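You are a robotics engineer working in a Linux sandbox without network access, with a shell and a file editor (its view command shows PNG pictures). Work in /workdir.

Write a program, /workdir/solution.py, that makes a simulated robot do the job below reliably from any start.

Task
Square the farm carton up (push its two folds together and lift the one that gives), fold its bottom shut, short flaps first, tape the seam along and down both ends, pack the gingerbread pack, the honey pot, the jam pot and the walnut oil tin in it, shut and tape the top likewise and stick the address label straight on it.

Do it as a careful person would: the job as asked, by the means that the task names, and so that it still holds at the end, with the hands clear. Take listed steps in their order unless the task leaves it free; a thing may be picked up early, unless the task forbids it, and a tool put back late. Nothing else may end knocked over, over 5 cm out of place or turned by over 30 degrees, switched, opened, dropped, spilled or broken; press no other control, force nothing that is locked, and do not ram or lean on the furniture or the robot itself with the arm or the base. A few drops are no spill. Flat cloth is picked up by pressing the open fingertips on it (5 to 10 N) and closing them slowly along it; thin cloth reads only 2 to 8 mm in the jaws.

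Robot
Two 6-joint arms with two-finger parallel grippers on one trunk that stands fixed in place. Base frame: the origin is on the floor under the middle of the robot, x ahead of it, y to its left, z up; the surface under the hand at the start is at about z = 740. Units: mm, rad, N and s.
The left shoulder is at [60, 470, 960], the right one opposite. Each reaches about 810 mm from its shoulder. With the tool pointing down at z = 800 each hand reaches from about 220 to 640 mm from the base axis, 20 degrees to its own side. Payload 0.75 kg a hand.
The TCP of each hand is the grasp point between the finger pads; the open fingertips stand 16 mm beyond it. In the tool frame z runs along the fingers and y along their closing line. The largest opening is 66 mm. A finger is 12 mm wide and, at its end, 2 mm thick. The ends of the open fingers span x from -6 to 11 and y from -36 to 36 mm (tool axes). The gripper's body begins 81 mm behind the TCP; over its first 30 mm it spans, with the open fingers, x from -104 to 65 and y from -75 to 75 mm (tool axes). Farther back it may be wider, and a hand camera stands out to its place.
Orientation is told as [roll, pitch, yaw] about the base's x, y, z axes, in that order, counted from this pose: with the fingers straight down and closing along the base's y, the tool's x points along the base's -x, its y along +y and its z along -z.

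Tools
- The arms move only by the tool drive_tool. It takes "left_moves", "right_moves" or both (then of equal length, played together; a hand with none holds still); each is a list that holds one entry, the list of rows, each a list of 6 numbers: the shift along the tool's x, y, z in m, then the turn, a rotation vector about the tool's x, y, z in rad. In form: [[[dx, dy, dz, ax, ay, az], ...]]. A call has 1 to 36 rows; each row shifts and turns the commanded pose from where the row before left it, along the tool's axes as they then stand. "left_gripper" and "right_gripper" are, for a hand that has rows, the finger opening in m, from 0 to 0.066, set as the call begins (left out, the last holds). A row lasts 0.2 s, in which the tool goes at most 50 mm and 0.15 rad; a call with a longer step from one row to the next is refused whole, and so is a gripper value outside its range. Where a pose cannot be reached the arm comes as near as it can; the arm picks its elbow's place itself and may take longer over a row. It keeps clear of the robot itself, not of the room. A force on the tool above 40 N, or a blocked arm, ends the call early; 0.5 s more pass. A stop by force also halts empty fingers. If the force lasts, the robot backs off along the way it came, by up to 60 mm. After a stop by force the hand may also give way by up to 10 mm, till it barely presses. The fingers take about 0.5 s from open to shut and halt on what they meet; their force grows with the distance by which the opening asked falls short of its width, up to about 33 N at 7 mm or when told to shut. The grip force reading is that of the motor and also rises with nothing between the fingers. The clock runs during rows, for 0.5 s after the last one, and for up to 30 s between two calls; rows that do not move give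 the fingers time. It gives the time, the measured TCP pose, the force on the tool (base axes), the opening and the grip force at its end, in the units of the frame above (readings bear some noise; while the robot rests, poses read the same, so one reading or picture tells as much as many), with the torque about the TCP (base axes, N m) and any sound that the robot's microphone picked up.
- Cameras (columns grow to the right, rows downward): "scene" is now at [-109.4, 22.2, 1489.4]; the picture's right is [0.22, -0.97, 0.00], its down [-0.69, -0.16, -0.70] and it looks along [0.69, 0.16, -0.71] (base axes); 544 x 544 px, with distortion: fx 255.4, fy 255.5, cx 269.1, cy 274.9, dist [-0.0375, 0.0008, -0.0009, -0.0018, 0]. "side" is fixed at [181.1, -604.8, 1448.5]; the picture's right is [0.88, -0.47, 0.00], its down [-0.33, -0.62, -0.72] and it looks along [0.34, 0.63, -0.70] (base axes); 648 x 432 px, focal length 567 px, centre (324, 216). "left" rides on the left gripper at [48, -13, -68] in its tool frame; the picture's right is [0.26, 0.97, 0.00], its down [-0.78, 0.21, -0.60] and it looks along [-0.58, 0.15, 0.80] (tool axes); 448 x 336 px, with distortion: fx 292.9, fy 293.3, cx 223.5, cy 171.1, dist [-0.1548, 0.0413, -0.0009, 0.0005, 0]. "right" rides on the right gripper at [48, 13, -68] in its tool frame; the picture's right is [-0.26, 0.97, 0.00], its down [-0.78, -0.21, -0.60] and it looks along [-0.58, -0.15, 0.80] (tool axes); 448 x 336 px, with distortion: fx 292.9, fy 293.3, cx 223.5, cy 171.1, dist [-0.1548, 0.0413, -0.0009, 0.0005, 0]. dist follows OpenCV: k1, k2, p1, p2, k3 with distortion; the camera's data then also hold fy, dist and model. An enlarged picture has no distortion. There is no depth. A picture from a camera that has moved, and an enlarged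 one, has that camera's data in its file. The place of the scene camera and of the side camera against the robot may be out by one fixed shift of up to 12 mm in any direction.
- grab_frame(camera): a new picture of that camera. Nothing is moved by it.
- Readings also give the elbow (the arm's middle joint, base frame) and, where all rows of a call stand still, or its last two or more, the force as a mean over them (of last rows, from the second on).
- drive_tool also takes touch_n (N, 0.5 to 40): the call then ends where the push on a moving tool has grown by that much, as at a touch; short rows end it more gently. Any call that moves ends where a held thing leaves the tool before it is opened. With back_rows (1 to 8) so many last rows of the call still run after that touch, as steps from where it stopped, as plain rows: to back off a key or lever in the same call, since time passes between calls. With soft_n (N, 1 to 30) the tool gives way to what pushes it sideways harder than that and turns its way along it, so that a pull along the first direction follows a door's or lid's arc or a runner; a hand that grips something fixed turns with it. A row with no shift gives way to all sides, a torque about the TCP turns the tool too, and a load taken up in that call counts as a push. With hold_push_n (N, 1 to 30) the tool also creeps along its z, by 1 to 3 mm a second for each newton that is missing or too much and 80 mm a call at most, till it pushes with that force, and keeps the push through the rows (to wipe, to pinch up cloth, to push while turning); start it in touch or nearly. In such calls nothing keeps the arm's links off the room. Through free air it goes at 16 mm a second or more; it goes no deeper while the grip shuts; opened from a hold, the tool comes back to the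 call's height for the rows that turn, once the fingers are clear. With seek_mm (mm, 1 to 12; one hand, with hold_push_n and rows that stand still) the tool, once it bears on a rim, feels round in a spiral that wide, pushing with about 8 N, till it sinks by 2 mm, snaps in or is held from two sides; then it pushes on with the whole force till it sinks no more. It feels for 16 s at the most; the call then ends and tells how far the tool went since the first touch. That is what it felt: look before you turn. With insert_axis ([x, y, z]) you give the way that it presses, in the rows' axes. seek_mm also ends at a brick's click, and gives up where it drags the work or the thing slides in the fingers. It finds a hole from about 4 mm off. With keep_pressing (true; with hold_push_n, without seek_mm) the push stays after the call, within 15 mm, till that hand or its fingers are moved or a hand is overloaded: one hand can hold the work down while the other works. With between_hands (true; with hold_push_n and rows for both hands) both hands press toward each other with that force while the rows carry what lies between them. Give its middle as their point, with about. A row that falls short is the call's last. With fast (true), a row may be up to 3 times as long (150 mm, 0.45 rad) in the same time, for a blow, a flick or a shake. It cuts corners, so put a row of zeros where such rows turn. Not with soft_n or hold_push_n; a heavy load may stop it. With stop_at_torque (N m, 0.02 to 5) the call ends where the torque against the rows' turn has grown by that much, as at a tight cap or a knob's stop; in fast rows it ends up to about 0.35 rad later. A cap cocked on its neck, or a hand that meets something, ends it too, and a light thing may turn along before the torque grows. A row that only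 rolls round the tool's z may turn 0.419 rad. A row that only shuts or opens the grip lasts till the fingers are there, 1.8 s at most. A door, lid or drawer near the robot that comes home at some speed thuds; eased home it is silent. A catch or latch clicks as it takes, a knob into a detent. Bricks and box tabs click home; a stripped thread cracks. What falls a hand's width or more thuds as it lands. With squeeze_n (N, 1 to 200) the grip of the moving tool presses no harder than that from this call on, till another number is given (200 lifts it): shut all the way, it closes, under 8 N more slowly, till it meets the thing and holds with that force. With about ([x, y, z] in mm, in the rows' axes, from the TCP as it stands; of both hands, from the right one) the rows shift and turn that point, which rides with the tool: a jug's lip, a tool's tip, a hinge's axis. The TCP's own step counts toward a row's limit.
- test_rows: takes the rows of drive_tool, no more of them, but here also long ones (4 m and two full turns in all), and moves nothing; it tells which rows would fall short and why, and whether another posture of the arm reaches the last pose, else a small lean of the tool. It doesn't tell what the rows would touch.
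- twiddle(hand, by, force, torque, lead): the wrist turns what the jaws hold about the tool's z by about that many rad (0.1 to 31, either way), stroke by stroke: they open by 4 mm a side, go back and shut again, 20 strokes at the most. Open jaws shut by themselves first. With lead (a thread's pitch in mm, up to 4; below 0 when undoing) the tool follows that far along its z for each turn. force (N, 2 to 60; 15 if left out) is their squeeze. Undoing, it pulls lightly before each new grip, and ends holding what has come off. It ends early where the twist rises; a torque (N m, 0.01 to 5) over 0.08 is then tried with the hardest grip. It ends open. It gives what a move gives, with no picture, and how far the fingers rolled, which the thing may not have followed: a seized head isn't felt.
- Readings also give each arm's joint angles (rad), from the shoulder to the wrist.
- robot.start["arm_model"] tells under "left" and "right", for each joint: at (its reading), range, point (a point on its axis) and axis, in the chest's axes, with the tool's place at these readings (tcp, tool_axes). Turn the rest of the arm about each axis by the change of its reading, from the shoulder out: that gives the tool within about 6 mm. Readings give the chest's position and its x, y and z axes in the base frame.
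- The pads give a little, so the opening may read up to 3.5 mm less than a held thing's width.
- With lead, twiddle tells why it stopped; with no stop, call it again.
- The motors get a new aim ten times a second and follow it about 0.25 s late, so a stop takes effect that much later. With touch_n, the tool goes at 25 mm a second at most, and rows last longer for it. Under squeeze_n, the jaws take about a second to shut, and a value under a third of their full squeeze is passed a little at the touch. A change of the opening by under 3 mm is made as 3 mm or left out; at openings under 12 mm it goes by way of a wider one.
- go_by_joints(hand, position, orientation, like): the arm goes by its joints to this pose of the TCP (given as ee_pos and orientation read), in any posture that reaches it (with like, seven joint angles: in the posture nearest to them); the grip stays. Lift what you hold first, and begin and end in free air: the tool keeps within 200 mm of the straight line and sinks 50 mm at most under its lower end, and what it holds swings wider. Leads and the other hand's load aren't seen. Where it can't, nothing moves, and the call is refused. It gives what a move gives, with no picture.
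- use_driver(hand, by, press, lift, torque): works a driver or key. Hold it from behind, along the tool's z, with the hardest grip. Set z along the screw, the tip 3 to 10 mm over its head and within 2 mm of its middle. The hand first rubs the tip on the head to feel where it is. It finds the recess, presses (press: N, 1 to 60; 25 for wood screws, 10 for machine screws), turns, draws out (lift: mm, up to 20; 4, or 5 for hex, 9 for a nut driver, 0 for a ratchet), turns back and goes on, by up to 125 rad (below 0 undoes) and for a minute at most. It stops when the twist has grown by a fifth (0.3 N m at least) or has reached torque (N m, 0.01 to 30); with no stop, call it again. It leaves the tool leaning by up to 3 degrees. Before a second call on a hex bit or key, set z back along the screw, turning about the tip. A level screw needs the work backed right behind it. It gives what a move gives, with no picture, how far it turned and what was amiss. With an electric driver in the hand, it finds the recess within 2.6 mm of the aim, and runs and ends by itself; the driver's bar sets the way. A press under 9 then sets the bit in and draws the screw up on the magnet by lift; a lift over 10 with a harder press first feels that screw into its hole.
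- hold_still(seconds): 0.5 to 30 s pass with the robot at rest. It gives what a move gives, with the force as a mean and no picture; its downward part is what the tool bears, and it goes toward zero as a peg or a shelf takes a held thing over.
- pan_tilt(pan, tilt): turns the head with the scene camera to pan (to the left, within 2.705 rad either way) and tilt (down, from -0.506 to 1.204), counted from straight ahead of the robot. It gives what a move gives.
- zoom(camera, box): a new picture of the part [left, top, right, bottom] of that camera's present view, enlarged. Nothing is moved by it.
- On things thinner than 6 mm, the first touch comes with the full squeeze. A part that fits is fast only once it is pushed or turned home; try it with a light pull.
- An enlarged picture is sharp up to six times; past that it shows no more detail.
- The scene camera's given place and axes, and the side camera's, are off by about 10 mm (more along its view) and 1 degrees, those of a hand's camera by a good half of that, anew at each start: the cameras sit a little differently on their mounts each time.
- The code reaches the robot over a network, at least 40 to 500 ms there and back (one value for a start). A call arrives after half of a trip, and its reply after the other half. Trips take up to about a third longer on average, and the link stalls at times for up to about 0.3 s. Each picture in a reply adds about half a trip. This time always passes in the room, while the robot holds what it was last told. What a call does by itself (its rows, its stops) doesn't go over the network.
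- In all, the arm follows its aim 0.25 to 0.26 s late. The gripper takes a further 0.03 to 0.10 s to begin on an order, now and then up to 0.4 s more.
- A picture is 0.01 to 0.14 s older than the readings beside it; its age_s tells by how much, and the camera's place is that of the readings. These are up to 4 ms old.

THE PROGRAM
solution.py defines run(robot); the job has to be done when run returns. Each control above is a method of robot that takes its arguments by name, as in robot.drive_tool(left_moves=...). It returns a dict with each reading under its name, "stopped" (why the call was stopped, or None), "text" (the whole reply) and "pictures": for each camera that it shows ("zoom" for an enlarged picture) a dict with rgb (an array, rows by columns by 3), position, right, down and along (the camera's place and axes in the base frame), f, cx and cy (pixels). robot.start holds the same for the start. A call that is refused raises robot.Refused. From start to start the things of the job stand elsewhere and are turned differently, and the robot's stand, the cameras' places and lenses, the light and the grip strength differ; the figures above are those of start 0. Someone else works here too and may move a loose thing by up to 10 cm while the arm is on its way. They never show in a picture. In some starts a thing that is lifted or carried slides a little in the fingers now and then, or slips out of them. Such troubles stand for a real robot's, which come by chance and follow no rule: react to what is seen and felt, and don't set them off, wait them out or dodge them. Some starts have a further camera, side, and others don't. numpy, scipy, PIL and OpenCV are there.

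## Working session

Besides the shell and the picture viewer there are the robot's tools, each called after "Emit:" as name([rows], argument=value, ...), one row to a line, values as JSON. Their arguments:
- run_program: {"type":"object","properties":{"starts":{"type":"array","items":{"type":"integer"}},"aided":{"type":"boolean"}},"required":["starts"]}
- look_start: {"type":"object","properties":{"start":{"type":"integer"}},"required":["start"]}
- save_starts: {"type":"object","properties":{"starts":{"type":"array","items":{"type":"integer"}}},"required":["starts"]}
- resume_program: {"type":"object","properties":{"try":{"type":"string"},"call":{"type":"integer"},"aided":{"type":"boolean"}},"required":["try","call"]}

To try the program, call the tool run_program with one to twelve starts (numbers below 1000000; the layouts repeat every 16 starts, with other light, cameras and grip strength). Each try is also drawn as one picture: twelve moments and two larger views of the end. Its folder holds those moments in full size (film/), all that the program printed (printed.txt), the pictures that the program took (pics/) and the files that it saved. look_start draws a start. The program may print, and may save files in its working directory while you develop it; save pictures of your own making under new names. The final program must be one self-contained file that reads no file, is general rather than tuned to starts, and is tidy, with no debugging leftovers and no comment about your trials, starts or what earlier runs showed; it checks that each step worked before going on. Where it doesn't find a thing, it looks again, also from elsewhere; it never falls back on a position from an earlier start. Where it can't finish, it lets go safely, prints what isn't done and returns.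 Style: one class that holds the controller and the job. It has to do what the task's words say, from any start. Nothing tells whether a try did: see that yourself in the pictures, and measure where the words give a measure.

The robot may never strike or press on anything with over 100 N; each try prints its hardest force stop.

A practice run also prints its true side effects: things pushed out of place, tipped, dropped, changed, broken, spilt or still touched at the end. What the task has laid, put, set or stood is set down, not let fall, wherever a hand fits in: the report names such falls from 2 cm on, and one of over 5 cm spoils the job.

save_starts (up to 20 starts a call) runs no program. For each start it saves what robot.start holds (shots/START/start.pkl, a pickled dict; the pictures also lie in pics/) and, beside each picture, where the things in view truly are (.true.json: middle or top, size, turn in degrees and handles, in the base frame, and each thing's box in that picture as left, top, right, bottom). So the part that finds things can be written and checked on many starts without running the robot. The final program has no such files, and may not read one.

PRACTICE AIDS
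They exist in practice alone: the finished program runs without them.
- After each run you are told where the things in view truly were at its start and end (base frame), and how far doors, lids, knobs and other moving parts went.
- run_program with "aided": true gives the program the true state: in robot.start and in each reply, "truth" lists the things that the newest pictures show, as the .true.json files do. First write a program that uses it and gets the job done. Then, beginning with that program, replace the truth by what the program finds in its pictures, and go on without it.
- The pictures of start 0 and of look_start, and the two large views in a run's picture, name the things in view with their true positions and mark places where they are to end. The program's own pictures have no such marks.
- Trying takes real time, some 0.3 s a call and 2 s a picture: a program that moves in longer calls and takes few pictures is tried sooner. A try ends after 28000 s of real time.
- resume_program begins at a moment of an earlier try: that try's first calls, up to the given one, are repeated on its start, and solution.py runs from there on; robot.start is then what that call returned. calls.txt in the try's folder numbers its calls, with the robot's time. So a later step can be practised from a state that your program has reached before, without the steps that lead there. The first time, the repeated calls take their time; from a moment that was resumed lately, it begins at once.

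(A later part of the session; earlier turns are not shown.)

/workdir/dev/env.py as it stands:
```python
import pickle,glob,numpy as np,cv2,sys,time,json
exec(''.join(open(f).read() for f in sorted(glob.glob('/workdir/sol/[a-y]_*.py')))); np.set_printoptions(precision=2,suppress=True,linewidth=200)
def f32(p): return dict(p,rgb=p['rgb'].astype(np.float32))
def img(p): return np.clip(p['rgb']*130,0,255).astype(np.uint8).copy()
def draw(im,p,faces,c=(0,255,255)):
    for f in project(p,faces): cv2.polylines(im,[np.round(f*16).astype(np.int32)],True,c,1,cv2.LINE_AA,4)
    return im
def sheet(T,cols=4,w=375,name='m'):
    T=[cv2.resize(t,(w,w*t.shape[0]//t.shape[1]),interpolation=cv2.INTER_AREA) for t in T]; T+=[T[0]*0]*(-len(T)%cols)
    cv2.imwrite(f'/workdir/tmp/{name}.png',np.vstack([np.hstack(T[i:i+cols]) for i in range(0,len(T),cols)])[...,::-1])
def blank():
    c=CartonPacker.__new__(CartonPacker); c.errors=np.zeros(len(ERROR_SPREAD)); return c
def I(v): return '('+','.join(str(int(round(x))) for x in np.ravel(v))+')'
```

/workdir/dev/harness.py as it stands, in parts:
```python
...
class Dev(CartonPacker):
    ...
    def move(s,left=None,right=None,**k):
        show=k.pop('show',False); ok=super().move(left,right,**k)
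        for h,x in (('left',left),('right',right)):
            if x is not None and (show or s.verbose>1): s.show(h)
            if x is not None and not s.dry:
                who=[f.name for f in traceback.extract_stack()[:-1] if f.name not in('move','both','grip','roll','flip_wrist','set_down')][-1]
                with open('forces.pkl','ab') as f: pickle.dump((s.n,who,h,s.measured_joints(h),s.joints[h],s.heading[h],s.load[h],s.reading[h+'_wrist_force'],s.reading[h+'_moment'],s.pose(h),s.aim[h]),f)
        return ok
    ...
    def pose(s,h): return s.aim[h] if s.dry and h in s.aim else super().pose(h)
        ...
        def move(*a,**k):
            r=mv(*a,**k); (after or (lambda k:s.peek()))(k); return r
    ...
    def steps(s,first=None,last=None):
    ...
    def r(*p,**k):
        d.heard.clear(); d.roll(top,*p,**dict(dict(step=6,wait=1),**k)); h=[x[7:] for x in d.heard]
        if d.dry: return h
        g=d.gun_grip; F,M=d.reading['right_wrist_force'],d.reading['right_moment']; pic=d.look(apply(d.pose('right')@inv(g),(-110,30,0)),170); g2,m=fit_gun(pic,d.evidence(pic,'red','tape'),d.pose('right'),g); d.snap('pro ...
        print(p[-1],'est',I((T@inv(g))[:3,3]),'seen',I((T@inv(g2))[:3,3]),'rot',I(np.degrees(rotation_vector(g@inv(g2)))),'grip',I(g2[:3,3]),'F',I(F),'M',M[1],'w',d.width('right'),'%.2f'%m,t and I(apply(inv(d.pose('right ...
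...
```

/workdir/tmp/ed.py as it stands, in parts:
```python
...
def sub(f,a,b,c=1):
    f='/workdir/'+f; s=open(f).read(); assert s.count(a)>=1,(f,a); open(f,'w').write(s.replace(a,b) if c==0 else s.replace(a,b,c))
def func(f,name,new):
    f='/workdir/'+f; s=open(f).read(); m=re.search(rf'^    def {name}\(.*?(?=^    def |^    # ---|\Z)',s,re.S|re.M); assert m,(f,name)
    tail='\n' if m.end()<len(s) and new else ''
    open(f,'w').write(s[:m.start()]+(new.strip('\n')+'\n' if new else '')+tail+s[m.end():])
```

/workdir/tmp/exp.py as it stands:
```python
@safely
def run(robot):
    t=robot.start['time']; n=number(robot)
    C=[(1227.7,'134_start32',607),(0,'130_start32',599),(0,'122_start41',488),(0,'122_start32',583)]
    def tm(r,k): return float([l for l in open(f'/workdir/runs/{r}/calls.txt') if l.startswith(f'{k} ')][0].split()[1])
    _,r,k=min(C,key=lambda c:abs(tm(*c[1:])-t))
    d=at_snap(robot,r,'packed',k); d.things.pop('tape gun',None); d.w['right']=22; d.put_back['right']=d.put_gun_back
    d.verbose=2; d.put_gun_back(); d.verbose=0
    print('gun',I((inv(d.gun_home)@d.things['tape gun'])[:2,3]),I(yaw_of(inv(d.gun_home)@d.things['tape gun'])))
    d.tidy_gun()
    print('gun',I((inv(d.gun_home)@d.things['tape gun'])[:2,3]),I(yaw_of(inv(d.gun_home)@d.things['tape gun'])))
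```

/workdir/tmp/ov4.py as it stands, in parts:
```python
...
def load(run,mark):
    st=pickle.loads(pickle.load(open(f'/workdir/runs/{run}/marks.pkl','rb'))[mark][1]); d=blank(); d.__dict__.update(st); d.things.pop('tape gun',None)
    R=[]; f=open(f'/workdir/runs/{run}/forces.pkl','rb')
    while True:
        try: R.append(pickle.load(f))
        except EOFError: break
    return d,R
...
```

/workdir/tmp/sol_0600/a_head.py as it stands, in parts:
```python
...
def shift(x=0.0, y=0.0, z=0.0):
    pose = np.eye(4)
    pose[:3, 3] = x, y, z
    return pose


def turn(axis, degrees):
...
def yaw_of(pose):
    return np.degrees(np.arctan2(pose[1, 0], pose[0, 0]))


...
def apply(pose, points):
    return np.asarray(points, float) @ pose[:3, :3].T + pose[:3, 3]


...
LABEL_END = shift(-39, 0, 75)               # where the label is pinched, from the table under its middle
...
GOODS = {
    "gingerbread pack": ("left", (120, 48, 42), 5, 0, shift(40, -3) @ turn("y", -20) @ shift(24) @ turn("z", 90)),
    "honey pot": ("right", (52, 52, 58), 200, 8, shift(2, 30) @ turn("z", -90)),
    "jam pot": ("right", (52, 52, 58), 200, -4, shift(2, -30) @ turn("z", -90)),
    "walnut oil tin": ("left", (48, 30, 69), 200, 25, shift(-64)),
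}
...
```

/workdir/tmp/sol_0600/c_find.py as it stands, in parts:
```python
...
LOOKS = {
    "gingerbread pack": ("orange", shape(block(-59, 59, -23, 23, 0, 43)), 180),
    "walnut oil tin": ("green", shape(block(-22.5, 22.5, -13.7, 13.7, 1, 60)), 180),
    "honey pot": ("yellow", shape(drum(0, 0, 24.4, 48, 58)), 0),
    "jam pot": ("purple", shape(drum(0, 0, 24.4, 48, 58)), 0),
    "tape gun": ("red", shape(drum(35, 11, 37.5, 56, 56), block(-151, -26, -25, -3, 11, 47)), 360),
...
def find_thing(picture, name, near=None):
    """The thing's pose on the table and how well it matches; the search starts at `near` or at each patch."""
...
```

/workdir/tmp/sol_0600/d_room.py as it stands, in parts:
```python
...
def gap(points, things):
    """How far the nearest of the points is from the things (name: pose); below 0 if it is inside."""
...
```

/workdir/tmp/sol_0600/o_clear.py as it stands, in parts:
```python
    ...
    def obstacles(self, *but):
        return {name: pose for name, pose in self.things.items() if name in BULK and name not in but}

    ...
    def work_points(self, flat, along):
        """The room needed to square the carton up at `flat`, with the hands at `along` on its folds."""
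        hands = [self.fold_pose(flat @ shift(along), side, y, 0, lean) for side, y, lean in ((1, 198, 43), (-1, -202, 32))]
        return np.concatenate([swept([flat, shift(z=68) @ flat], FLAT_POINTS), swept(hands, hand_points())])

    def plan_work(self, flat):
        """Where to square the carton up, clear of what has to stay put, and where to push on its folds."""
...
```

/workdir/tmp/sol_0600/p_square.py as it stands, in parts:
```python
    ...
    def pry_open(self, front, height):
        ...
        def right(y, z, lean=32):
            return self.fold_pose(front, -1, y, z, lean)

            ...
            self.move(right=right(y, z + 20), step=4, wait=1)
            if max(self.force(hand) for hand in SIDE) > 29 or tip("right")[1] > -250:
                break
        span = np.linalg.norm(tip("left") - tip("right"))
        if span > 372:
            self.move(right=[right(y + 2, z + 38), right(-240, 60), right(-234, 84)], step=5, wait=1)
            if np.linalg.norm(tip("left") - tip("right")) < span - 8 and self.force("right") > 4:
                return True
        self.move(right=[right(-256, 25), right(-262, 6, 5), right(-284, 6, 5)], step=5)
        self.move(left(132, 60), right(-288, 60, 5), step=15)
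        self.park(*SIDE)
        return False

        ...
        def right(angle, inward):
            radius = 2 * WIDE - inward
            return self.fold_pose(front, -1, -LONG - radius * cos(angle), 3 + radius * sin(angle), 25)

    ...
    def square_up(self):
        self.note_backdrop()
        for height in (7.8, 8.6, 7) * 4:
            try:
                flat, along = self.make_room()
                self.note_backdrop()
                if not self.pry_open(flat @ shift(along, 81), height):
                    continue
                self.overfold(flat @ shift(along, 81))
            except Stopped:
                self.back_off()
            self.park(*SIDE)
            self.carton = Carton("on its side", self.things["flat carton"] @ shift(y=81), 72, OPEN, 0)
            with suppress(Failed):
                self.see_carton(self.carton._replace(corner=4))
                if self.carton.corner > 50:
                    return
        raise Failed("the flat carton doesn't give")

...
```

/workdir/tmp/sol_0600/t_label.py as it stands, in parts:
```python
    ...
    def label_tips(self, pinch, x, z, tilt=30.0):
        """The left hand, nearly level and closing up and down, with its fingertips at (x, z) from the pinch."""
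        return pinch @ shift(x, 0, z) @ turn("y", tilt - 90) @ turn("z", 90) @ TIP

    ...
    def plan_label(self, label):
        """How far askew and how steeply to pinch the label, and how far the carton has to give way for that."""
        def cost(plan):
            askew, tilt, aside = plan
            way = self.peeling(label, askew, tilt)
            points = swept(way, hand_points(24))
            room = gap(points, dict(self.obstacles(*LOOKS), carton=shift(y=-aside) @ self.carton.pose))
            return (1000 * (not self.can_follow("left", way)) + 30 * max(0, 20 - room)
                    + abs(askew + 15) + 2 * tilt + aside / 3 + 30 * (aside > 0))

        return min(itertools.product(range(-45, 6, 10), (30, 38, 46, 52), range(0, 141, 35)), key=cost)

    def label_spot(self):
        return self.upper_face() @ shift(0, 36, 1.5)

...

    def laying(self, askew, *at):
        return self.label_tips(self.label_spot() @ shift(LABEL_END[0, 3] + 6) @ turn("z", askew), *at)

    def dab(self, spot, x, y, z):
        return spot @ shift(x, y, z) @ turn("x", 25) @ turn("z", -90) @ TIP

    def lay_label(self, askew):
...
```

```bash
cd /workdir && python3 - <<'E'
exec(open('/workdir/dev/env.py').read())
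f=open('runs/122_start38/forces.pkl','rb')
while True:
    try: n,who,h,qm,q,hd,load,F,M,p,a=pickle.load(f)
    except EOFError: break
    if (128<=n<=143 or 186<=n<=196 or 243<=n<=250 or 262<=n<=266) : print(n,who[:6],h[0],I(apply(p,(0,0,16))),'e',I(apply(p,(0,0,16))-apply(a,(0,0,16))),'F',I(F),end=' | ' if n%2 else '\n')
L=pickle.load(open('/workdir/dev/lay.pkl','rb'))[6]; print({k:I([*v[:2,3],yaw_of(v)]) for k,v in L.items()})
c=blank(); c.things=L; g,al=c.plan_work(L['flat carton']); print(I([*g[:2,3],yaw_of(g)]),al, gap(c.work_points(g,al),c.obstacles(*GOODS)))
E
cat sol/d_room.py
```

```text
128 touch_ l (331,132,743) e (1,-2,1) F (-7,8,11)
128 touch_ r (301,-261,742) e (2,1,1) F (-6,-6,12)
129 touch_ l (331,132,742) e (1,-2,2) F (-7,8,14) | 130 pry_op r (302,-260,751) e (3,1,1) F (6,1,-7)
131 pry_op r (303,-256,751) e (4,1,2) F (-4,-3,4) | 132 pry_op r (301,-253,747) e (1,1,-1) F (-4,-3,5)
133 pry_op r (299,-250,746) e (-1,-1,-4) F (-1,-2,-3) | 134 pry_op r (301,-248,749) e (1,-3,-2) F (-1,-5,-1)
135 pry_op r (303,-247,750) e (2,-6,-2) F (-5,-13,0) | 136 pry_op r (305,-245,768) e (4,-8,-4) F (3,-14,-8)
137 pry_op r (305,-244,768) e (3,-11,-3) F (-5,-22,3) | 138 pry_op r (305,-243,766) e (4,-13,-6) F (-7,-25,6)
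139 pry_op r (305,-243,763) e (3,-17,-9) F (-6,-30,7) | 140 pry_op r (308,-234,815) e (5,-21,-9) F (-4,-38,-2)
142 back_o l (339,137,746) e (0,-1,3) F (-3,4,1)
143 back_o r (310,-242,810) e (4,-7,-1) F (3,-13,-3) | 186 pry_op r (301,-256,751) e (1,0,0) F (-2,-2,-3)
187 pry_op r (302,-251,752) e (2,0,2) F (-3,-2,5) | 188 pry_op r (301,-248,748) e (1,-1,-1) F (-5,-4,6)
189 pry_op r (300,-247,747) e (-1,-3,-3) F (-2,-7,0) | 190 pry_op r (301,-247,747) e (0,-8,-5) F (-2,-12,-5)
191 pry_op r (305,-245,767) e (3,-9,-5) F (-2,-16,-7) | 192 pry_op r (305,-245,766) e (4,-13,-5) F (-2,-23,0)
193 pry_op r (307,-245,766) e (5,-17,-6) F (-8,-32,4) | 195 back_o l (329,135,745) e (0,0,2) F (-3,3,-1) | 196 back_o r (310,-250,789) e (2,-8,-3) F (3,-17,0)
243 pry_op r (305,-245,748) e (1,-2,-1) F (-5,-10,5) | 244 pry_op r (306,-245,747) e (2,-7,-3) F (-8,-16,7)
245 pry_op r (307,-244,765) e (2,-9,-5) F (-2,-14,-8) | 246 pry_op r (308,-243,765) e (3,-12,-5) F (-4,-22,0)
247 pry_op r (310,-242,764) e (5,-15,-6) F (-7,-28,5) | 248 pry_op r (312,-232,815) e (6,-21,-9) F (-4,-39,-2)
250 back_o l (336,139,745) e (0,0,3) F (1,4,1)
266 back_o l (278,136,803) e (-1,-1,4) F (1,0,-3)
{'platform': '(0,0,0)', 'gingerbread pack': '(251,327,-13)', 'walnut oil tin': '(313,449,-149)', 'honey pot': '(218,-236,55)', 'jam pot': '(384,-225,-70)', 'tape gun': '(398,-383,10)', 'label': '(384,306,14)', 'poster': '(540,17,6)', 'flat carton': '(328,-1,-9)'}
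(352,-66,0) -40 5.713473951333242


# The room that things take up, as blocks about their poses on the table.
BULK = {name: [(-size[0] / 2, size[0] / 2, -size[1] / 2, size[1] / 2, -20, size[2])] for name, (_, size, *_) in GOODS.items()}
BULK.update({
    "tape gun": [(-153, -20, -30, 0, -20, 48), (-21, 91, -45, 66, -20, 58), (60, 155, -63, -20, -20, 58)],
    "label": [(-26, 92, -60, 60, -20, 75), (-50, 50, -32, 32, 70, 76)],
    "poster": [(max(0, z) / 2 - 4, 185, -210, 210, z - 20, z + 20) for z in range(0, 270, 20)],
    "carton": [(-LONG - 3, LONG + 3, -WIDE - 3, WIDE + 3, -20, WALL + 4)],
    "platform": [(-300, 180, -620, 620, 75, 93)],
})


def lattice(x0, x1, y0, y1, z0, z1, spacing=22):
    axes = [np.linspace(a, b, int(np.ceil((b - a) / spacing)) + 1) for a, b in ((x0, x1), (y0, y1), (z0, z1))]
    return np.stack(np.meshgrid(*axes), -1).reshape(-1, 3)


def hand_points(opening=0.0):
    """Points all over a hand, in the tool frame: the fingers, their rail, and the cameras on either side."""
    fingers = [(x * (6 + 0.3 * back), side * (opening / 2 + 1 + y * 0.4 * back), 16 - back)
               for back in range(0, 80, 15) for x in (-1, 0, 1) for y in (0, 1) for side in (1, -1)]
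    return np.concatenate([fingers, lattice(-20, 20, -77, 77, -103, -73), lattice(38, 66, -25, 25, -92, -62),
                           lattice(-115, -60, -22, 22, -142, -95)])


def gap(points, things):
    """How far the nearest of the points is from the things (name: pose); below 0 if it is inside."""
    nearest = np.inf
    for name, pose in things.items():
        blocks = np.array(BULK[name], float)
        local = apply(inv(pose), points).reshape(-1, 1, 3)
        beyond = np.maximum(blocks[:, ::2] - local, local - blocks[:, 1::2])
        nearest = min(nearest, (np.linalg.norm(beyond.clip(0), axis=2) + beyond.max(2).clip(None, 0)).min())
    return nearest


def swept(poses, points):
    return np.concatenate([apply(pose, points) for pose in poses])


def distance(a, b):
    return np.linalg.norm(a[:3, 3] - b[:3, 3])


FLAT_POINTS = lattice(-136, 136, -190, 190, 5, 5)

# More than enough to cover a hand (tool frame) and a forearm (frame of its roll joint) in a picture.
HAND_COVER = shape(block(-25, 25, -45, 45, -75, 16), block(-28, 28, -82, 82, -108, -68),
                   block(-120, 70, -30, 30, -150, -60), block(-42, 42, -42, 42, -240, -100))
FOREARM_COVER = shape(block(-42, 42, -42, 42, -330, 30))
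```

```bash
cd /workdir && python3 - <<'E'
exec(open('/workdir/dev/env.py').read())
for fn in sorted(glob.glob('runs/1[012]*/forces.pkl')):
    f=open(fn,'rb'); R=[]
    while True:
        try: R.append(pickle.load(f))
        except EOFError: break
    R=[(n,who,apply(p,(0,0,16)),apply(a,(0,0,16)),F) for n,who,h,qm,q,hd,load,F,M,p,a in R if h=='right']
    for i in range(len(R)-8):
        if R[i][1]=='touch_down' and R[i+1][1]=='pry_open':
            z0=R[i][2][2]; j=i+1
            while j<len(R) and R[j][1]=='pry_open': j+=1
            ok=j<len(R) and R[j][1]=='overfold'
            seq=R[i+1:j]
            print(fn[5:16],R[i][0],'OK ' if ok else 'no ','x%.0f'%R[i][2][0],'F0',I(R[i][4][2]),'z',' '.join('%.1f'%(r[2][2]-z0) for r in seq[2:6]),'|',' '.join('%.0f'%(r[2][2]-z0) for r in seq[6:11]),'Fy',I([r[4][1] for r in seq[3:11]]))
E
```

```text
115_start20 131 no  x350 F0 (16) z 6.1 4.7 6.4 7.0 | 28 28 28 26 82 Fy (-4,-7,-13,-12,-20,-24,-29,-33)
115_start20 182 OK  x358 F0 (14) z 5.2 5.4 7.7 8.7 | 29 29 29 27 24 Fy (-3,-6,-12,-12,-19,-21,-25,-32)
115_start22 125 no  x300 F0 (19) z 6.7 6.1 6.2 5.7 | 25 25 24 21 73 Fy (-2,-5,-12,-15,-24,-28,-31,-36)
115_start22 172 OK  x304 F0 (19) z 9.8 7.9 7.1 6.7 | 28 29 26 24 84 Fy (-4,-8,-11,-11,-20,-27,-30,-17)
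115_start26 132 OK  x354 F0 (17) z 7.8 8.3 7.5 7.0 | 26 27 26 26 25 Fy (-2,-7,-12,-14,-18,-21,-25,-30)
115_start30 132 OK  x398 F0 (14) z 9.4 6.6 6.0 6.1 | 24 25 24 25 23 Fy (-3,-7,-12,-13,-16,-20,-27,-31)
122_start32 204 no  x398 F0 (13) z 5.0 4.6 5.4 6.9 | 29 28 27 28 26 Fy (-3,-5,-10,-9,-16,-17,-21,-24)
122_start32 260 OK  x399 F0 (15) z 11.0 7.0 6.8 7.0 | 28 29 28 29 27 Fy (-4,-6,-11,-10,-16,-18,-23,-27)
122_start35 204 OK  x338 F0 (16) z 9.1 8.8 6.8 5.4 | 26 26 25 25 85 Fy (-7,-11,-16,-13,-24,-27,-32,-18)
122_start38 128 no  x301 F0 (12) z 4.9 4.0 7.4 7.7 | 26 26 24 21 73 Fy (-2,-5,-13,-14,-22,-25,-30,-38)
122_start38 183 no  x301 F0 (12) z 10.6 6.1 5.1 5.2 | 25 25 24 Fy (-4,-7,-12,-16,-23,-32)
122_start38 237 no  x304 F0 (12) z 5.8 6.8 5.9 5.0 | 23 24 23 73 Fy (-3,-10,-16,-14,-22,-28,-39)
122_start38 333 OK  x305 F0 (12) z 7.2 6.9 6.4 7.4 | 27 28 26 23 21 Fy (-3,-5,-10,-13,-18,-24,-26,-33)
122_start40 134 OK  x366 F0 (13) z 5.9 5.6 5.9 7.6 | 29 30 29 30 27 Fy (-3,-6,-11,-11,-17,-20,-25,-28)
122_start41 133 no  x388 F0 (14) z 9.5 5.9 5.4 6.0 | 28 29 28 28 27 Fy (-2,-6,-9,-10,-16,-17,-21,-25)
122_start41 189 OK  x398 F0 (13) z 9.3 6.8 7.2 7.4 | 29 29 29 29 28 Fy (-4,-7,-11,-11,-15,-18,-23,-26)
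```

```bash
cd /workdir && python3 - <<'E'
exec(open('/workdir/tmp/ed.py').read())
sub('sol/p_square.py','for height in (7.8, 8.6, 7) * 4:','for height in (8.8, 9.6, 8) * 4:')
sub('sol/p_square.py','''        self.move(right=[right(-256, 25), right(-262, 6, 5), right(-284, 6, 5)], step=5)''','''        self.move(right=[shift(y=-9) @ self.aim["right"], right(-258, 25), right(-262, 6, 5), right(-284, 6, 5)], step=5)''')
sub('sol/t_label.py','range(-45, 6, 10)','range(-45, -14, 10)')
func('sol/t_label.py','laying','''
    def laying(self, askew, *at):
        """The hand over the label's spot. Peeling turns the label toward the pull, and drooping turns it back."""
        turned = askew + 3.4 + 0.28 * (askew + 15)
        return self.label_tips(self.label_spot() @ shift(LABEL_END[0, 3] + 4) @ turn("z", turned), *at)
''')
E
python3 - <<'E'
exec(open('/workdir/dev/env.py').read())
L=pickle.load(open('/workdir/dev/lay.pkl','rb')); T=[]
for r,k in (('122_start32',0),('122_start35',3)):
    for f in sorted(glob.glob(f'runs/{r}/hand_*.pkl')):
        p=pickle.load(open(f,'rb')); p=p if isinstance(p,dict) else p[0]; p=f32(p); T.append(img(p)); out=[]
        for name in LOOKS:
            if name=='flat carton': continue
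            t=time.time(); pose,m=find_thing(p,name)
            if m>0.4: out.append(f"{name[:5]} {m:.2f} {I([*pose[:2,3],yaw_of(pose)])}/{I([*L[k][name][:2,3],yaw_of(L[k][name])])}")
        print(f[5:],*out,sep='\n     ')
sheet(T,4,350)
E
cat sol/c_find.py | sed -n 36,120p
```

```text
122_start32/hand_left150.pkl
     ginge 0.96 (375,335,120)/(371,338,119)
     walnu 0.94 (271,250,80)/(270,254,-99)
     label 0.97 (553,267,-13)/(545,270,-12)
     poste 0.85 (739,44,-1)/(721,45,-2)
122_start32/hand_left430.pkl
     ginge 0.91 (374,326,118)/(371,338,119)
     walnu 0.90 (271,239,83)/(270,254,-99)
     label 0.93 (552,258,-14)/(545,270,-12)
122_start32/hand_right150.pkl
     honey 0.69 (319,-238,0)/(317,-242,121)
     jam p 0.86 (627,-260,0)/(633,-263,-9)
     tape  0.51 (378,-427,174)/(455,-436,4)
     label 0.49 (734,14,22)/(545,270,-12)
122_start32/hand_right430.pkl
     honey 0.66 (320,-241,0)/(317,-242,121)
     jam p 0.62 (631,-263,0)/(633,-263,-9)
     tape  0.84 (455,-436,5)/(455,-436,4)
122_start35/hand_left150.pkl
     ginge 0.96 (293,288,-1)/(309,289,-1)
     walnu 0.88 (278,141,133)/(292,142,-47)
     label 0.97 (470,212,26)/(483,211,27)
     poste 0.84 (630,-125,-5)/(642,-123,-6)
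122_start35/hand_left430.pkl
     ginge 0.96 (292,284,179)/(309,289,-1)
     walnu 0.94 (275,141,143)/(292,142,-47)
122_start35/hand_right150.pkl
     walnu 0.94 (277,129,143)/(292,142,-47)
     jam p 0.92 (419,-263,0)/(433,-260,-171)
     tape  0.85 (340,-500,-1)/(349,-500,-1)
     poste 0.94 (621,-124,-6)/(642,-123,-6)
122_start35/hand_right430.pkl
     tape  0.86 (337,-508,-1)/(349,-500,-1)
def tint(picture):
    """The picture as hue, saturation and brightness."""
    if "tint" not in picture:
        red, green, blue = np.log(picture["rgb"] + 0.02).transpose(2, 0, 1)
        picture["tint"] = np.dstack([np.degrees(np.arctan2(green - blue, red - green)),
                                     np.hypot(green - blue, red - green), picture["rgb"].max(2)])
    return picture["tint"]


def coloured(picture, *names):
    return np.any([cv2.inRange(tint(picture), span[::2], span[1::2]) for name in names for span in COLOURS[name]], 0)


def evidence_for(picture, own):
    """For each pixel: 1 where it is the thing's own, -1 on the table or the poster, a little less than 0 elsewhere."""
    against = np.where(coloured(picture, "grey", "white"), -1.0, np.where(coloured(picture, "dark"), 0.0, -0.3))
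    return cv2.GaussianBlur(np.where(own, 1.0, against).astype(np.float32), (0, 0), 1.5)


def fit_shape(picture, evidence, parts_of, start, steps, rounds=(1, 0.3)):
    """The numbers near `start` for which the parts cover the most evidence, and how much they cover."""
    def loss(scaled):
        mask = paint(picture, parts_of(scaled * steps))
        return -cv2.mean(evidence, mask)[0] * cv2.countNonZero(mask)

    scaled = np.divide(start, steps)
    for size in rounds:
        simplex = np.vstack([scaled, scaled + size * np.eye(len(steps))])
        best = minimize(loss, scaled, method="Nelder-Mead",
                        options={"initial_simplex": simplex, "xatol": size / 25, "fatol": np.inf})
        scaled = best.x
    return scaled * steps, -best.fun


def agreement(picture, own, parts):
    """How well the parts and the coloured patches that they touch match, from 0 to 1; dark pixels may hide them."""
    mask = paint(picture, parts) > 0
    patches = cv2.connectedComponents(np.uint8(own))[1]
    counts = np.bincount(patches[mask & own], minlength=patches.max() + 1)
    touched = (counts > 0.1 * counts.sum())[patches]
    hidden = mask & ~own & coloured(picture, "dark")
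    return (mask & own).sum() / max(1, ((mask | touched) & ~hidden).sum() + 0.25 * hidden.sum())


def own_pixels(picture, colour, largest=np.inf):
    """The patches of that colour, each filled out to its hull, so that the print on them is included."""
    size = int(picture["f"] / 200) | 1
    own = cv2.morphologyEx(cv2.medianBlur(np.uint8(coloured(picture, colour)), 5), cv2.MORPH_CLOSE, np.ones((size, size)))
    for contour in cv2.findContours(own, cv2.RETR_EXTERNAL, cv2.CHAIN_APPROX_SIMPLE)[0]:
        if cv2.contourArea(contour) < largest:
            cv2.fillConvexPoly(own, cv2.convexHull(contour), 1)
    return own > 0


def find_thing(picture, name, near=None):
    """The thing's pose on the table and how well it matches; the search starts at `near` or at each patch."""
    colour, parts, period = LOOKS[name]
    middle = parts[0].mean(0)
    own = own_pixels(picture, colour, 3 * (np.ptp(parts[0], axis=0).max() * picture["f"] / 750) ** 2)
    starts = []
    if near is None:
        _, _, stats, centres = cv2.connectedComponentsWithStats(np.uint8(own))
        for area, centre in zip(stats[1:, 4], on_level(picture, centres[1:], TABLE + middle[2])):
            expected = paint(picture, parts[:1] - middle + centre).sum()
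            if 150 < centre[0] < 950 and abs(centre[1]) < 750 and 0.25 * expected < area < 2.5 * expected:
                starts += [[place(*centre[:2], TABLE, yaw) @ shift(*-middle[:2]) for yaw in range(0, period or 1, 30)]]
    else:
        starts = [[near]]
    evidence, found = evidence_for(picture, own), []
    steps = np.array([np.ptp(parts[0], axis=0).max() / 10] * 2 + [10] * (period > 0))

    def parts_of(numbers):
        return apply(place(*numbers[:2], TABLE, *numbers[2:]), parts)

    for poses in starts:
        tries = [fit_shape(picture, evidence, parts_of, (*pose[:2, 3], yaw_of(pose))[:len(steps)], steps, (1,))
                 for pose in poses]
        numbers = fit_shape(picture, evidence, parts_of, max(tries, key=lambda fit: fit[1])[0], steps, (0.5, 0.15))[0]
        found.append((place(*numbers[:2], TABLE, *numbers[2:]), agreement(picture, own, parts_of(numbers))))
    pose, match = max(found, key=lambda fit: fit[1], default=(None, 0.0))
    if name in MARKS and match:
        colours, mark = MARKS[name]
        marked = coloured(picture, *colours)
        pose = max(pose, pose @ turn("z", 180), key=lambda way: marked[paint(picture, apply(way, mark)) > 0].sum())
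    return pose, match
```

View /workdir/tmp/m.png

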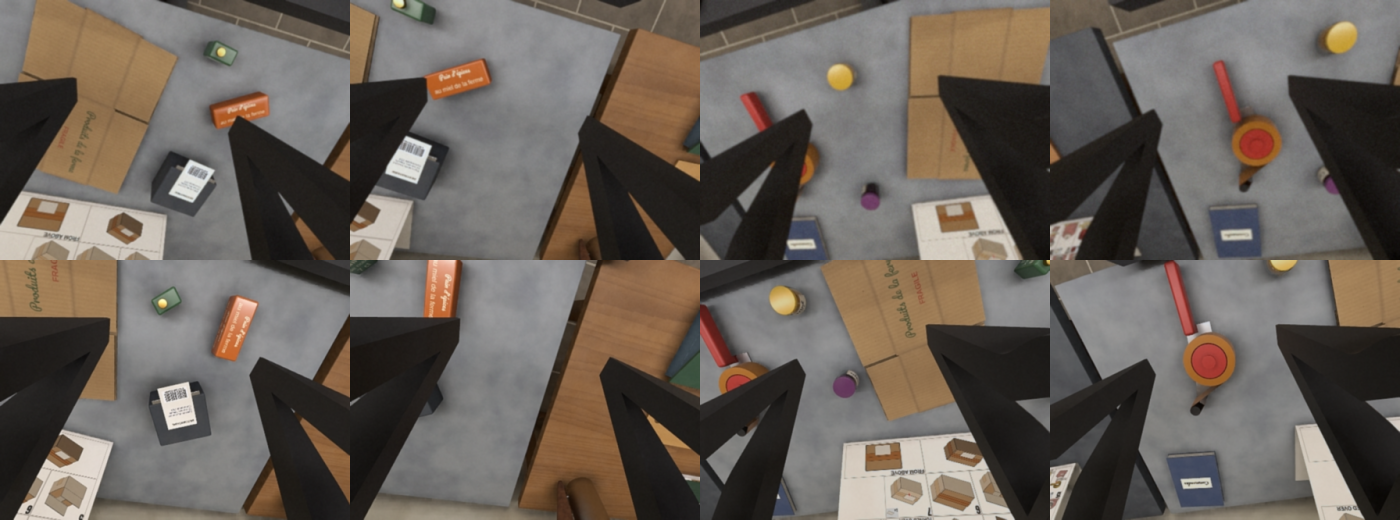

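```bash
cd /workdir
for k in 11 12 13 15 6; do dev/b $k <<'E'
@safely
def run(robot):
    d=Dev(robot); d.verbose=0; d.steps()
E
done; cp tmp/exp.py tmp/exp_batch.py
```

```text
dry ok
dry ok
dry ok
dry ok
dry ok
```

Emit:
run_program(starts=[43,44,45,47,54], aided=true)

```text
start 43: the program ran to its end; ended at 932 s after 535 calls; force stops 0; side effects: none; picture: runs/139_start43/film.png
truly, at the start (base frame, mm): farm carton middle [311.0, 41.0, 742.0], turned -99.0 degrees; gingerbread pack middle [387.0, 261.0, 761.0], turned 153.0 degrees; farm carton inside top [262.0, 49.0, 823.0], turned -99.0 degrees; honey pot middle [315.0, -329.0, 769.0], turned -44.0 degrees; jam pot middle [463.0, -335.0, 769.0], turned -163.0 degrees; walnut oil tin middle [571.0, 112.0, 774.0], turned 166.0 degrees; address label middle [524.0, 265.0, 815.0], turned -120.0 degrees; farm carton back top flap middle [382.0, -131.0, 751.0], turned to 0.0 degrees (shut 90.0, open 0.0); farm carton back wall middle [287.0, -117.0, 751.0], turned to 178.0 degrees (shut 90.0, open 0.0); farm carton back bottom flap middle [191.0, -102.0, 751.0], turned to 0.0 degrees (shut 90.0, open 0.0); farm carton front top flap middle [406.0, 27.0, 742.0], turned to 0.0 degrees (shut 90.0, open 0.0); farm carton left top flap middle [407.0, 57.0, 748.0], turned to 0.0 degrees (shut 90.0, open 0.0); farm carton left wall middle [315.0, 71.0, 748.0], turned to 2.0 degrees (shut 90.0, open 0.0); farm carton front bottom flap middle [216.0, 56.0, 742.0], turned to 0.0 degrees (shut 90.0, open 0.0); farm carton left bottom flap middle [224.0, 85.0, 748.0], turned to 0.0 degrees (shut 90.0, open 0.0); leaflet middle [651.0, -180.0, 873.0], turned -87.0 degrees
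truly, at the end (base frame, mm): farm carton middle [347.0, -89.0, 797.0], turned 171.0 degrees; gingerbread pack middle [420.0, -12.0, 768.0], turned -99.0 degrees; farm carton inside top [360.0, -8.0, 748.0], turned 171.0 degrees; honey pot middle [361.0, 17.0, 772.0], turned -52.0 degrees; jam pot middle [353.0, -39.0, 772.0], turned -156.0 degrees; walnut oil tin middle [299.0, 2.0, 782.0], turned 171.0 degrees; address label middle [363.0, 33.0, 855.0], turned -100.0 degrees; red tape gun middle [369.0, -477.0, 769.0], turned -9.0 degrees
truly, parts that move: farm carton back top flap turns from 90 (shut) to 0 (open) degrees: 0 at the start, -98 to 90.3 on the way, 90.3 at the end; farm carton back wall turns from 90 (shut) to 0 (open) degrees: 178 at the start, 48.8 to 178 on the way, 92.1 at the end; farm carton back bottom flap turns from 90 (shut) to 0 (open) degrees: 0 at the start, -10 to 90.3 on the way, 90 at the end; farm carton front top flap turns from 90 (shut) to 0 (open) degrees: 0 at the start, -99.5 to 90.3 on the way, 90 at the end; farm carton left top flap turns from 90 (shut) to 0 (open) degrees: 0 at the start, 0 to 112.7 on the way, 90 at the end; farm carton left wall turns from 90 (shut) to 0 (open) degrees: 2 at the start, 2 to 131.2 on the way, 87.9 at the end; farm carton front bottom flap turns from 90 (shut) to 0 (open) degrees: 0 at the start, -9 to 90.3 on the way, 90 at the end; farm carton left bottom flap turns from 90 (shut) to 0 (open) degrees: 0 at the start, 0 to 116 on the way, 89.7 at the end
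== cal 60   pry 133 159 (347,30,-1) 8.8 True (12)
== squared 168 == folded 233  g(-179,-15)(3,-2) g(-189,-11)(5,1) g(2,1) g(3,6) g(-174,-19)(5,-13)  jump 296 tape gun (353,-471,-8) (369,-480,-10)
== taped 300 264:r 265:r 268:r 269:rr 272:rrr 283:r 284:r 286:snap
== over 327 == packed 403  g(-178,-15)(3,-1) g(-192,-11)(5,1) g(3,1) g(-192,-13)(5,5) g(2,5) g(4,6) g(-180,-19)(6,-5)== taped2 487 442:r 446:snapr 447:rr 449:snap 452:r 453:rr 456:r 457:rr 460:rr 470:r 471:r 473:snap  plan (-15, 30, 0)  label (2,2) -1.2  label (3,2) -1.3 == label 533
      ('(347,-89,797)', 171.0, 90)

start 44: the program ran to its end; ended at 1286 s after 600 calls; force stops 0; side effects: none; picture: runs/139_start44/film.png
truly, at the start (base frame, mm): farm carton middle [400.0, -40.0, 742.0], turned -90.0 degrees; gingerbread pack middle [360.0, 322.0, 761.0], turned -69.0 degrees; farm carton inside top [350.0, -40.0, 823.0], turned -90.0 degrees; honey pot middle [310.0, -380.0, 769.0], turned -90.0 degrees; jam pot middle [384.0, -382.0, 769.0], turned -62.0 degrees; walnut oil tin middle [252.0, 181.0, 774.0], turned 102.0 degrees; address label middle [498.0, 200.0, 815.0], turned -90.0 degrees; farm carton back bottom flap middle [304.0, -200.0, 751.0], turned to 0.0 degrees (shut 90.0, open 0.0); farm carton back wall middle [400.0, -200.0, 751.0], turned to 178.0 degrees (shut 90.0, open 0.0); farm carton right bottom flap middle [308.0, -230.0, 745.0], turned to -0.0 degrees (shut 90.0, open 0.0); farm carton right wall middle [400.0, -230.0, 745.0], turned to 2.0 degrees (shut 90.0, open 0.0); farm carton front bottom flap middle [304.0, -40.0, 742.0], turned to 0.0 degrees (shut 90.0, open 0.0); farm carton left bottom flap middle [308.0, -10.0, 748.0], turned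 to 0.0 degrees (shut 90.0, open 0.0); farm carton left wall middle [400.0, -10.0, 748.0], turned to 2.0 degrees (shut 90.0, open 0.0); farm carton back top flap middle [496.0, -200.0, 751.0], turned to 0.0 degrees (shut 90.0, open 0.0); farm carton right top flap middle [492.0, -230.0, 745.0], turned to -0.0 degrees (shut 90.0, open 0.0)
truly, at the end (base frame, mm): farm carton middle [354.0, -87.0, 797.0], turned 171.0 degrees; gingerbread pack middle [428.0, -15.0, 768.0], turned -99.0 degrees; farm carton inside top [367.0, -6.0, 748.0], turned 171.0 degrees; honey pot middle [370.0, 20.0, 772.0], turned -97.0 degrees; jam pot middle [362.0, -38.0, 772.0], turned -70.0 degrees; walnut oil tin middle [299.0, 3.0, 782.0], turned 170.0 degrees; address label middle [370.0, 31.0, 855.0], turned -99.0 degrees; red tape gun middle [424.0, -513.0, 769.0], turned 4.0 degrees
truly, parts that move: farm carton back bottom flap turns from 90 (shut) to 0 (open) degrees: 0 at the start, -9.8 to 90.3 on the way, 90 at the end; farm carton back wall turns from 90 (shut) to 0 (open) degrees: 178 at the start, 49.6 to 178 on the way, 92 at the end; farm carton right bottom flap turns from 90 (shut) to 0 (open) degrees: -0 at the start, -2.6 to 117.3 on the way, 89.7 at the end; farm carton right wall turns from 90 (shut) to 0 (open) degrees: 2 at the start, 2 to 130.4 on the way, 88 at the end; farm carton front bottom flap turns from 90 (shut) to 0 (open) degrees: 0 at the start, -9.3 to 90.3 on the way, 90 at the end; farm carton left bottom flap turns from 90 (shut) to 0 (open) degrees: 0 at the start, 0 to 116.6 on the way, 89.7 at the end; farm carton left wall turns from 90 (shut) to 0 (open) degrees: 2 at the start, 2 to 130.4 on the way, 88 at the end; farm carton back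 top flap turns from 90 (shut) to 0 (open) degrees: 0 at the start, -99 to 90.3 on the way, 90.3 at the end
== cal 60   pry 131 158 (393,-80,-4) 8.8 True (10)
== squared 167 == folded 232  g(-181,-13)(3,-1) g(-189,-11)(4,1) g(4,1) g(5,4) g(-185,-13)(4,-9) g(-180,-11)(2,-1) g(-189,-10)(4,1) g(3,1) g(5,4) g(-184,-12)(4,-9)== taped 357 263:r 264:r 267:r 268:rr 271:rr 272:r 280:snapr 281:r 283:snap 323:r 324:r 327:r 328:rr 331:rrr 340:r 341:r 343:snap
== over 384 == packed 470  g(-180,-11)(3,-2) g(-190,-10)(4,1) g(4,1) g(5,5) g(13,-4) g(-182,-15)(5,-9)== taped2 552 509:r 510:r 513:r 514:rrr 517:rr 535:r 538:snap  plan (-15, 30, 0)  label (1,1) -0.3  label (2,2) -0.6 == label 598
      ('(354,-87,797)', 171.0, 90)

start 45: the program ran to its end; ended at 949 s after 489 calls; force stops 0; side effects: none; picture: runs/139_start45/film.png
truly, at the start (base frame, mm): gingerbread pack middle [252.0, 254.0, 761.0], turned -9.0 degrees; farm carton inside top [255.0, 34.0, 823.0], turned -79.0 degrees; honey pot middle [326.0, -258.0, 769.0], turned -73.0 degrees; jam pot middle [480.0, -259.0, 769.0], turned -63.0 degrees; walnut oil tin middle [340.0, 421.0, 774.0], turned -41.0 degrees; address label middle [520.0, 270.0, 815.0], turned -67.0 degrees; farm carton back wall middle [336.0, -113.0, 751.0], turned to 178.0 degrees (shut 90.0, open 0.0); farm carton back top flap middle [430.0, -94.0, 751.0], turned to 0.0 degrees (shut 90.0, open 0.0); farm carton right top flap middle [432.0, -124.0, 745.0], turned to -0.0 degrees (shut 90.0, open 0.0); farm carton back bottom flap middle [241.0, -132.0, 751.0], turned to 0.0 degrees (shut 90.0, open 0.0); label feeder middle [550.0, 283.0, 777.0], turned -67.0 degrees; farm carton right bottom flap middle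 [251.0, -161.0, 745.0], turned to -0.0 degrees (shut 90.0, open 0.0); farm carton left wall middle [298.0, 73.0, 748.0], turned to 2.0 degrees (shut 90.0, open 0.0); farm carton front top flap middle [398.0, 63.0, 742.0], turned to 0.0 degrees (shut 90.0, open 0.0); farm carton left top flap middle [389.0, 92.0, 748.0], turned to 0.0 degrees (shut 90.0, open 0.0); farm carton front bottom flap middle [210.0, 25.0, 742.0], turned to 0.0 degrees (shut 90.0, open 0.0)
truly, at the end (base frame, mm): farm carton middle [332.0, -141.0, 876.0], turned -11.0 degrees; gingerbread pack middle [252.0, 254.0, 761.0], turned -9.0 degrees; farm carton inside top [347.0, -61.0, 926.0], turned -11.0 degrees; honey pot middle [448.0, -551.0, 769.0], turned -72.0 degrees; jam pot middle [345.0, -525.0, 769.0], turned -63.0 degrees; walnut oil tin middle [340.0, 421.0, 774.0], turned -41.0 degrees; address label middle [520.0, 270.0, 815.0], turned -67.0 degrees; red tape gun middle [466.0, -418.0, 769.0], turned 4.0 degrees; farm carton front bottom flap middle [339.0, -101.0, 932.0], turned to 90.1 degrees (shut 90.0, open 0.0)
truly, parts that move: farm carton back wall turns from 90 (shut) to 0 (open) degrees: 178 at the start, 50.1 to 178 on the way, 91.3 at the end; farm carton back top flap turns from 90 (shut) to 0 (open) degrees: 0 at the start, -4.7 to 2.4 on the way, 0.8 at the end; farm carton right top flap turns from 90 (shut) to 0 (open) degrees: -0 at the start, -0 to -0 on the way, 0 at the end; farm carton back bottom flap turns from 90 (shut) to 0 (open) degrees: 0 at the start, -11.9 to 90.3 on the way, 90.3 at the end; farm carton right bottom flap turns from 90 (shut) to 0 (open) degrees: -0 at the start, -2 to 119 on the way, 90 at the end; farm carton left wall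 turns from 90 (shut) to 0 (open) degrees: 2 at the start, 2 to 129.9 on the way, 88.7 at the end; farm carton front top flap turns from 90 (shut) to 0 (open) degrees: 0 at the start, -2.9 to 4.1 on the way, 3.2 at the end; farm carton left top flap turns from 90 (shut) to 0 (open) degrees: 0 at the start, 0 to 0 on the way, -0 at the end
== cal 60   pry 114 141 (382,-10,0) 8.8 True (12)
== squared 150 == folded 215  g(-179,-14)(2,-2) g(-190,-11)(4,-1) g(3,-1) g(4,5) g(-176,-18)(4,0) g(-179,-12)(2,-2) g(-190,-10)(4,-2) g(4,-2) g(6,1) g(-178,-14)(4,-6) g(-178,-12)(2,-3) g(-191,-10)(4,-3) g(2,-3) g(-199,-13)(1,-5) g(1,-5) g(-203,-13)(0,-7) g(1,-7) g(4,10) g(-183,-19)(2,-4) g(-177,-13)(2,-2) g(-190,-10)(4,-1) g(2,-1) g(4,3) g(-177,-15)(3,-1)FAILED Failed taped 247:r 248:r 251:r 252:rr 253:r 255:rr 262:snapr 263:r 265:snap 306:r 307:r 308:r 310:r 311:rr 313:r 314:rr 323:snapr 324:r 326:snap 368:r 369:r 370:snap 372:r 373:rr 375:snap 380:r 381:r 382:snap 385:rsnapr 387:snap 393:r 401:snap 411:r 412:r 414:snap 456:r 457:r 460:r 461:rr 464:rr 470:snapr 471:r 473:snap the tape doesn't hold ['<lambda>', 'seal']
#486 l p(330,471,1130) e(0,1,0) r(0,0,0) F(1,-1,-6) w0.0
#486 r p(329,-471,1132) e(-1,-1,2) r(0,0,0) F(1,-1,-3) w49.8
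     fb=90 ('(332,-141,876)', -11.0, 90)

start 47: the program ran to its end; ended at 886 s after 526 calls; force stops 0; side effects: none; picture: runs/139_start47/film.png
truly, at the start (base frame, mm): farm carton middle [333.0, 18.0, 742.0], turned -95.0 degrees; gingerbread pack middle [268.0, 350.0, 761.0], turned -80.0 degrees; farm carton inside top [283.0, 22.0, 823.0], turned -95.0 degrees; honey pot middle [379.0, -346.0, 769.0], turned -155.0 degrees; jam pot middle [284.0, -328.0, 769.0], turned 17.0 degrees; walnut oil tin middle [287.0, 206.0, 774.0], turned -134.0 degrees; address label middle [475.0, 212.0, 815.0], turned -90.0 degrees; farm carton back wall middle [319.0, -141.0, 751.0], turned to 178.0 degrees (shut 90.0, open 0.0); farm carton left wall middle [336.0, 48.0, 748.0], turned to 2.0 degrees (shut 90.0, open 0.0); farm carton left bottom flap middle [243.0, 56.0, 748.0], turned to 0.0 degrees (shut 90.0, open 0.0); farm carton back top flap middle [415.0, -150.0, 751.0], turned to 0.0 degrees (shut 90.0, open 0.0); farm carton back bottom flap middle [223.0, -133.0, 751.0], turned to 0.0 degrees (shut 90.0, open 0.0); farm carton left top flap middle [428.0, 40.0, 748.0], turned to 0.0 degrees (shut 90.0, open 0.0); label feeder middle [508.0, 212.0, 777.0], turned -90.0 degrees; farm carton front bottom flap middle [237.0, 27.0, 742.0], turned to 0.0 degrees (shut 90.0, open 0.0); farm carton front top flap middle [429.0, 9.0, 742.0], turned to 0.0 degrees (shut 90.0, open 0.0)
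truly, at the end (base frame, mm): farm carton middle [341.0, -89.0, 797.0], turned 170.0 degrees; gingerbread pack middle [411.0, -19.0, 768.0], turned -101.0 degrees; farm carton inside top [355.0, -9.0, 748.0], turned 170.0 degrees; honey pot middle [357.0, 21.0, 772.0], turned -149.0 degrees; jam pot middle [349.0, -36.0, 772.0], turned 23.0 degrees; walnut oil tin middle [291.0, 2.0, 782.0], turned 171.0 degrees; address label middle [359.0, 28.0, 855.0], turned -99.0 degrees; red tape gun middle [471.0, -472.0, 769.0], turned -6.0 degrees
truly, parts that move: farm carton back wall turns from 90 (shut) to 0 (open) degrees: 178 at the start, 48.8 to 178 on the way, 92.1 at the end; farm carton left wall turns from 90 (shut) to 0 (open) degrees: 2 at the start, 2 to 131.2 on the way, 87.9 at the end; farm carton left bottom flap turns from 90 (shut) to 0 (open) degrees: 0 at the start, 0 to 115.5 on the way, 89.7 at the end; farm carton back top flap turns from 90 (shut) to 0 (open) degrees: 0 at the start, -98 to 90.3 on the way, 90.3 at the end; farm carton back bottom flap turns from 90 (shut) to 0 (open) degrees: 0 at the start, -10 to 90.3 on the way, 90 at the end; farm carton left top flap turns from 90 (shut) to 0 (open) degrees: 0 at the start, 0 to 111.3 on the way, 90 at the end; farm carton front bottom flap turns from 90 (shut) to 0 (open) degrees: 0 at the start, -9.1 to 90.3 on the way, 90 at the end; farm carton front top flap turns from 90 (shut) to 0 (open) degrees: 0 at the start, -97.9 to 90.3 on the way, 90 at the end
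== cal 60   pry 132 157 (313,-13,6) 8.8 True (16)
== squared 166 == folded 231  g(-173,-13)(2,-2) g(-186,-10)(3,1) g(-1,1) g(2,4) g(-178,-14)(1,-1)== taped 293 262:r 263:rr 266:r 267:rr 269:r 270:rr 276:r 277:r 279:snap
== over 321 == packed 397  g(-176,-15)(3,-1) g(-188,-10)(4,1) g(4,1) g(5,3) g(14,-2) g(-177,-19)(8,-6)== taped2 478 436:r 437:r 440:r 441:rrr 444:rr 461:r 462:r 464:snap  plan (-15, 30, 0)  label (2,0) 0.2  label (0,0) 0.1 == label 524
      ('(341,-89,797)', 170.0, 90)

start 54: the program ran to its end; ended at 958 s after 507 calls; force stops 0; side effects: none; picture: runs/139_start54/film.png
truly, at the start (base frame, mm): farm carton middle [339.0, 80.0, 742.0], turned -99.0 degrees; gingerbread pack middle [251.0, 327.0, 761.0], turned -13.0 degrees; farm carton inside top [290.0, 88.0, 823.0], turned -99.0 degrees; honey pot middle [218.0, -236.0, 769.0], turned 55.0 degrees; jam pot middle [384.0, -225.0, 769.0], turned -70.0 degrees; walnut oil tin middle [313.0, 449.0, 774.0], turned -149.0 degrees; address label middle [383.0, 306.0, 815.0], turned -75.0 degrees; label feeder middle [414.0, 315.0, 777.0], turned -75.0 degrees; farm carton back wall middle [314.0, -77.0, 751.0], turned to 178.0 degrees (shut 90.0, open 0.0); farm carton back bottom flap middle [219.0, -62.0, 751.0], turned to 0.0 degrees (shut 90.0, open 0.0); farm carton front bottom flap middle [244.0, 96.0, 742.0], turned to 0.0 degrees (shut 90.0, open 0.0); farm carton back top flap middle [409.0, -93.0, 751.0], turned to 0.0 degrees (shut 90.0, open 0.0); farm carton left wall middle [344.0, 110.0, 748.0], turned to 2.0 degrees (shut 90.0, open 0.0); farm carton left bottom flap middle [252.0, 125.0, 748.0], turned to 0.0 degrees (shut 90.0, open 0.0); farm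 carton front top flap middle [434.0, 65.0, 742.0], turned to 0.0 degrees (shut 90.0, open 0.0); farm carton left top flap middle [435.0, 96.0, 748.0], turned to 0.0 degrees (shut 90.0, open 0.0)
truly, at the end (base frame, mm): farm carton middle [344.0, -86.0, 797.0], turned 171.0 degrees; gingerbread pack middle [419.0, -16.0, 768.0], turned 81.0 degrees; farm carton inside top [356.0, -5.0, 748.0], turned 171.0 degrees; honey pot middle [361.0, 25.0, 772.0], turned 62.0 degrees; jam pot middle [352.0, -37.0, 772.0], turned -48.0 degrees; address label middle [359.0, 30.0, 855.0], turned -102.0 degrees; red tape gun middle [404.0, -382.0, 769.0], turned 7.0 degrees; label feeder middle [414.0, 315.0, 777.0], turned -75.0 degrees
truly, parts that move: farm carton back wall turns from 90 (shut) to 0 (open) degrees: 178 at the start, 48.6 to 178 on the way, 91.7 at the end; farm carton back bottom flap turns from 90 (shut) to 0 (open) degrees: 0 at the start, -11.6 to 90.3 on the way, 90 at the end; farm carton front bottom flap turns from 90 (shut) to 0 (open) degrees: 0 at the start, -9.2 to 90.3 on the way, 90 at the end; farm carton back top flap turns from 90 (shut) to 0 (open) degrees: 0 at the start, -99.1 to 90.3 on the way, 90.3 at the end; farm carton left wall turns from 90 (shut) to 0 (open) degrees: 2 at the start, 2 to 131.4 on the way, 88.3 at the end; farm carton left bottom flap turns from 90 (shut) to 0 (open) degrees: 0 at the start, 0 to 117.2 on the way, 89.7 at the end; farm carton front top flap turns from 90 (shut) to 0 (open) degrees: 0 at the start, -100.5 to 90.3 on the way, 89.9 at the end; farm carton left top flap turns from 90 (shut) to 0 (open) degrees: 0 at the start, 0 to 114.2 on the way, 90 at the end
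== cal 60   pry 114 138 (318,23,-4) 8.8 True (17)
== squared 147 == folded 212  g(-178,-13)(2,-2) g(-188,-10)(4,1) g(1,1) g(3,4) g(-182,-14)(3,-2)== taped 275 243:r 244:r 247:r 248:rrr 251:rr 258:r 259:r 261:snap
== over 302 == packed 378  g(-179,-13)(2,-1) g(-189,-9)(4,1) g(2,1) g(5,1) g(11,-6) g(-183,-16)(5,-6)== taped2 459 418:r 419:r 422:r 423:rr 426:rr 442:r 443:r 445:snap  plan (-45, 30, 0)  label (2,0) -3.3  label (1,0) -3.3 == label 505
      ('(344,-86,797)', 171.0, 90)
```

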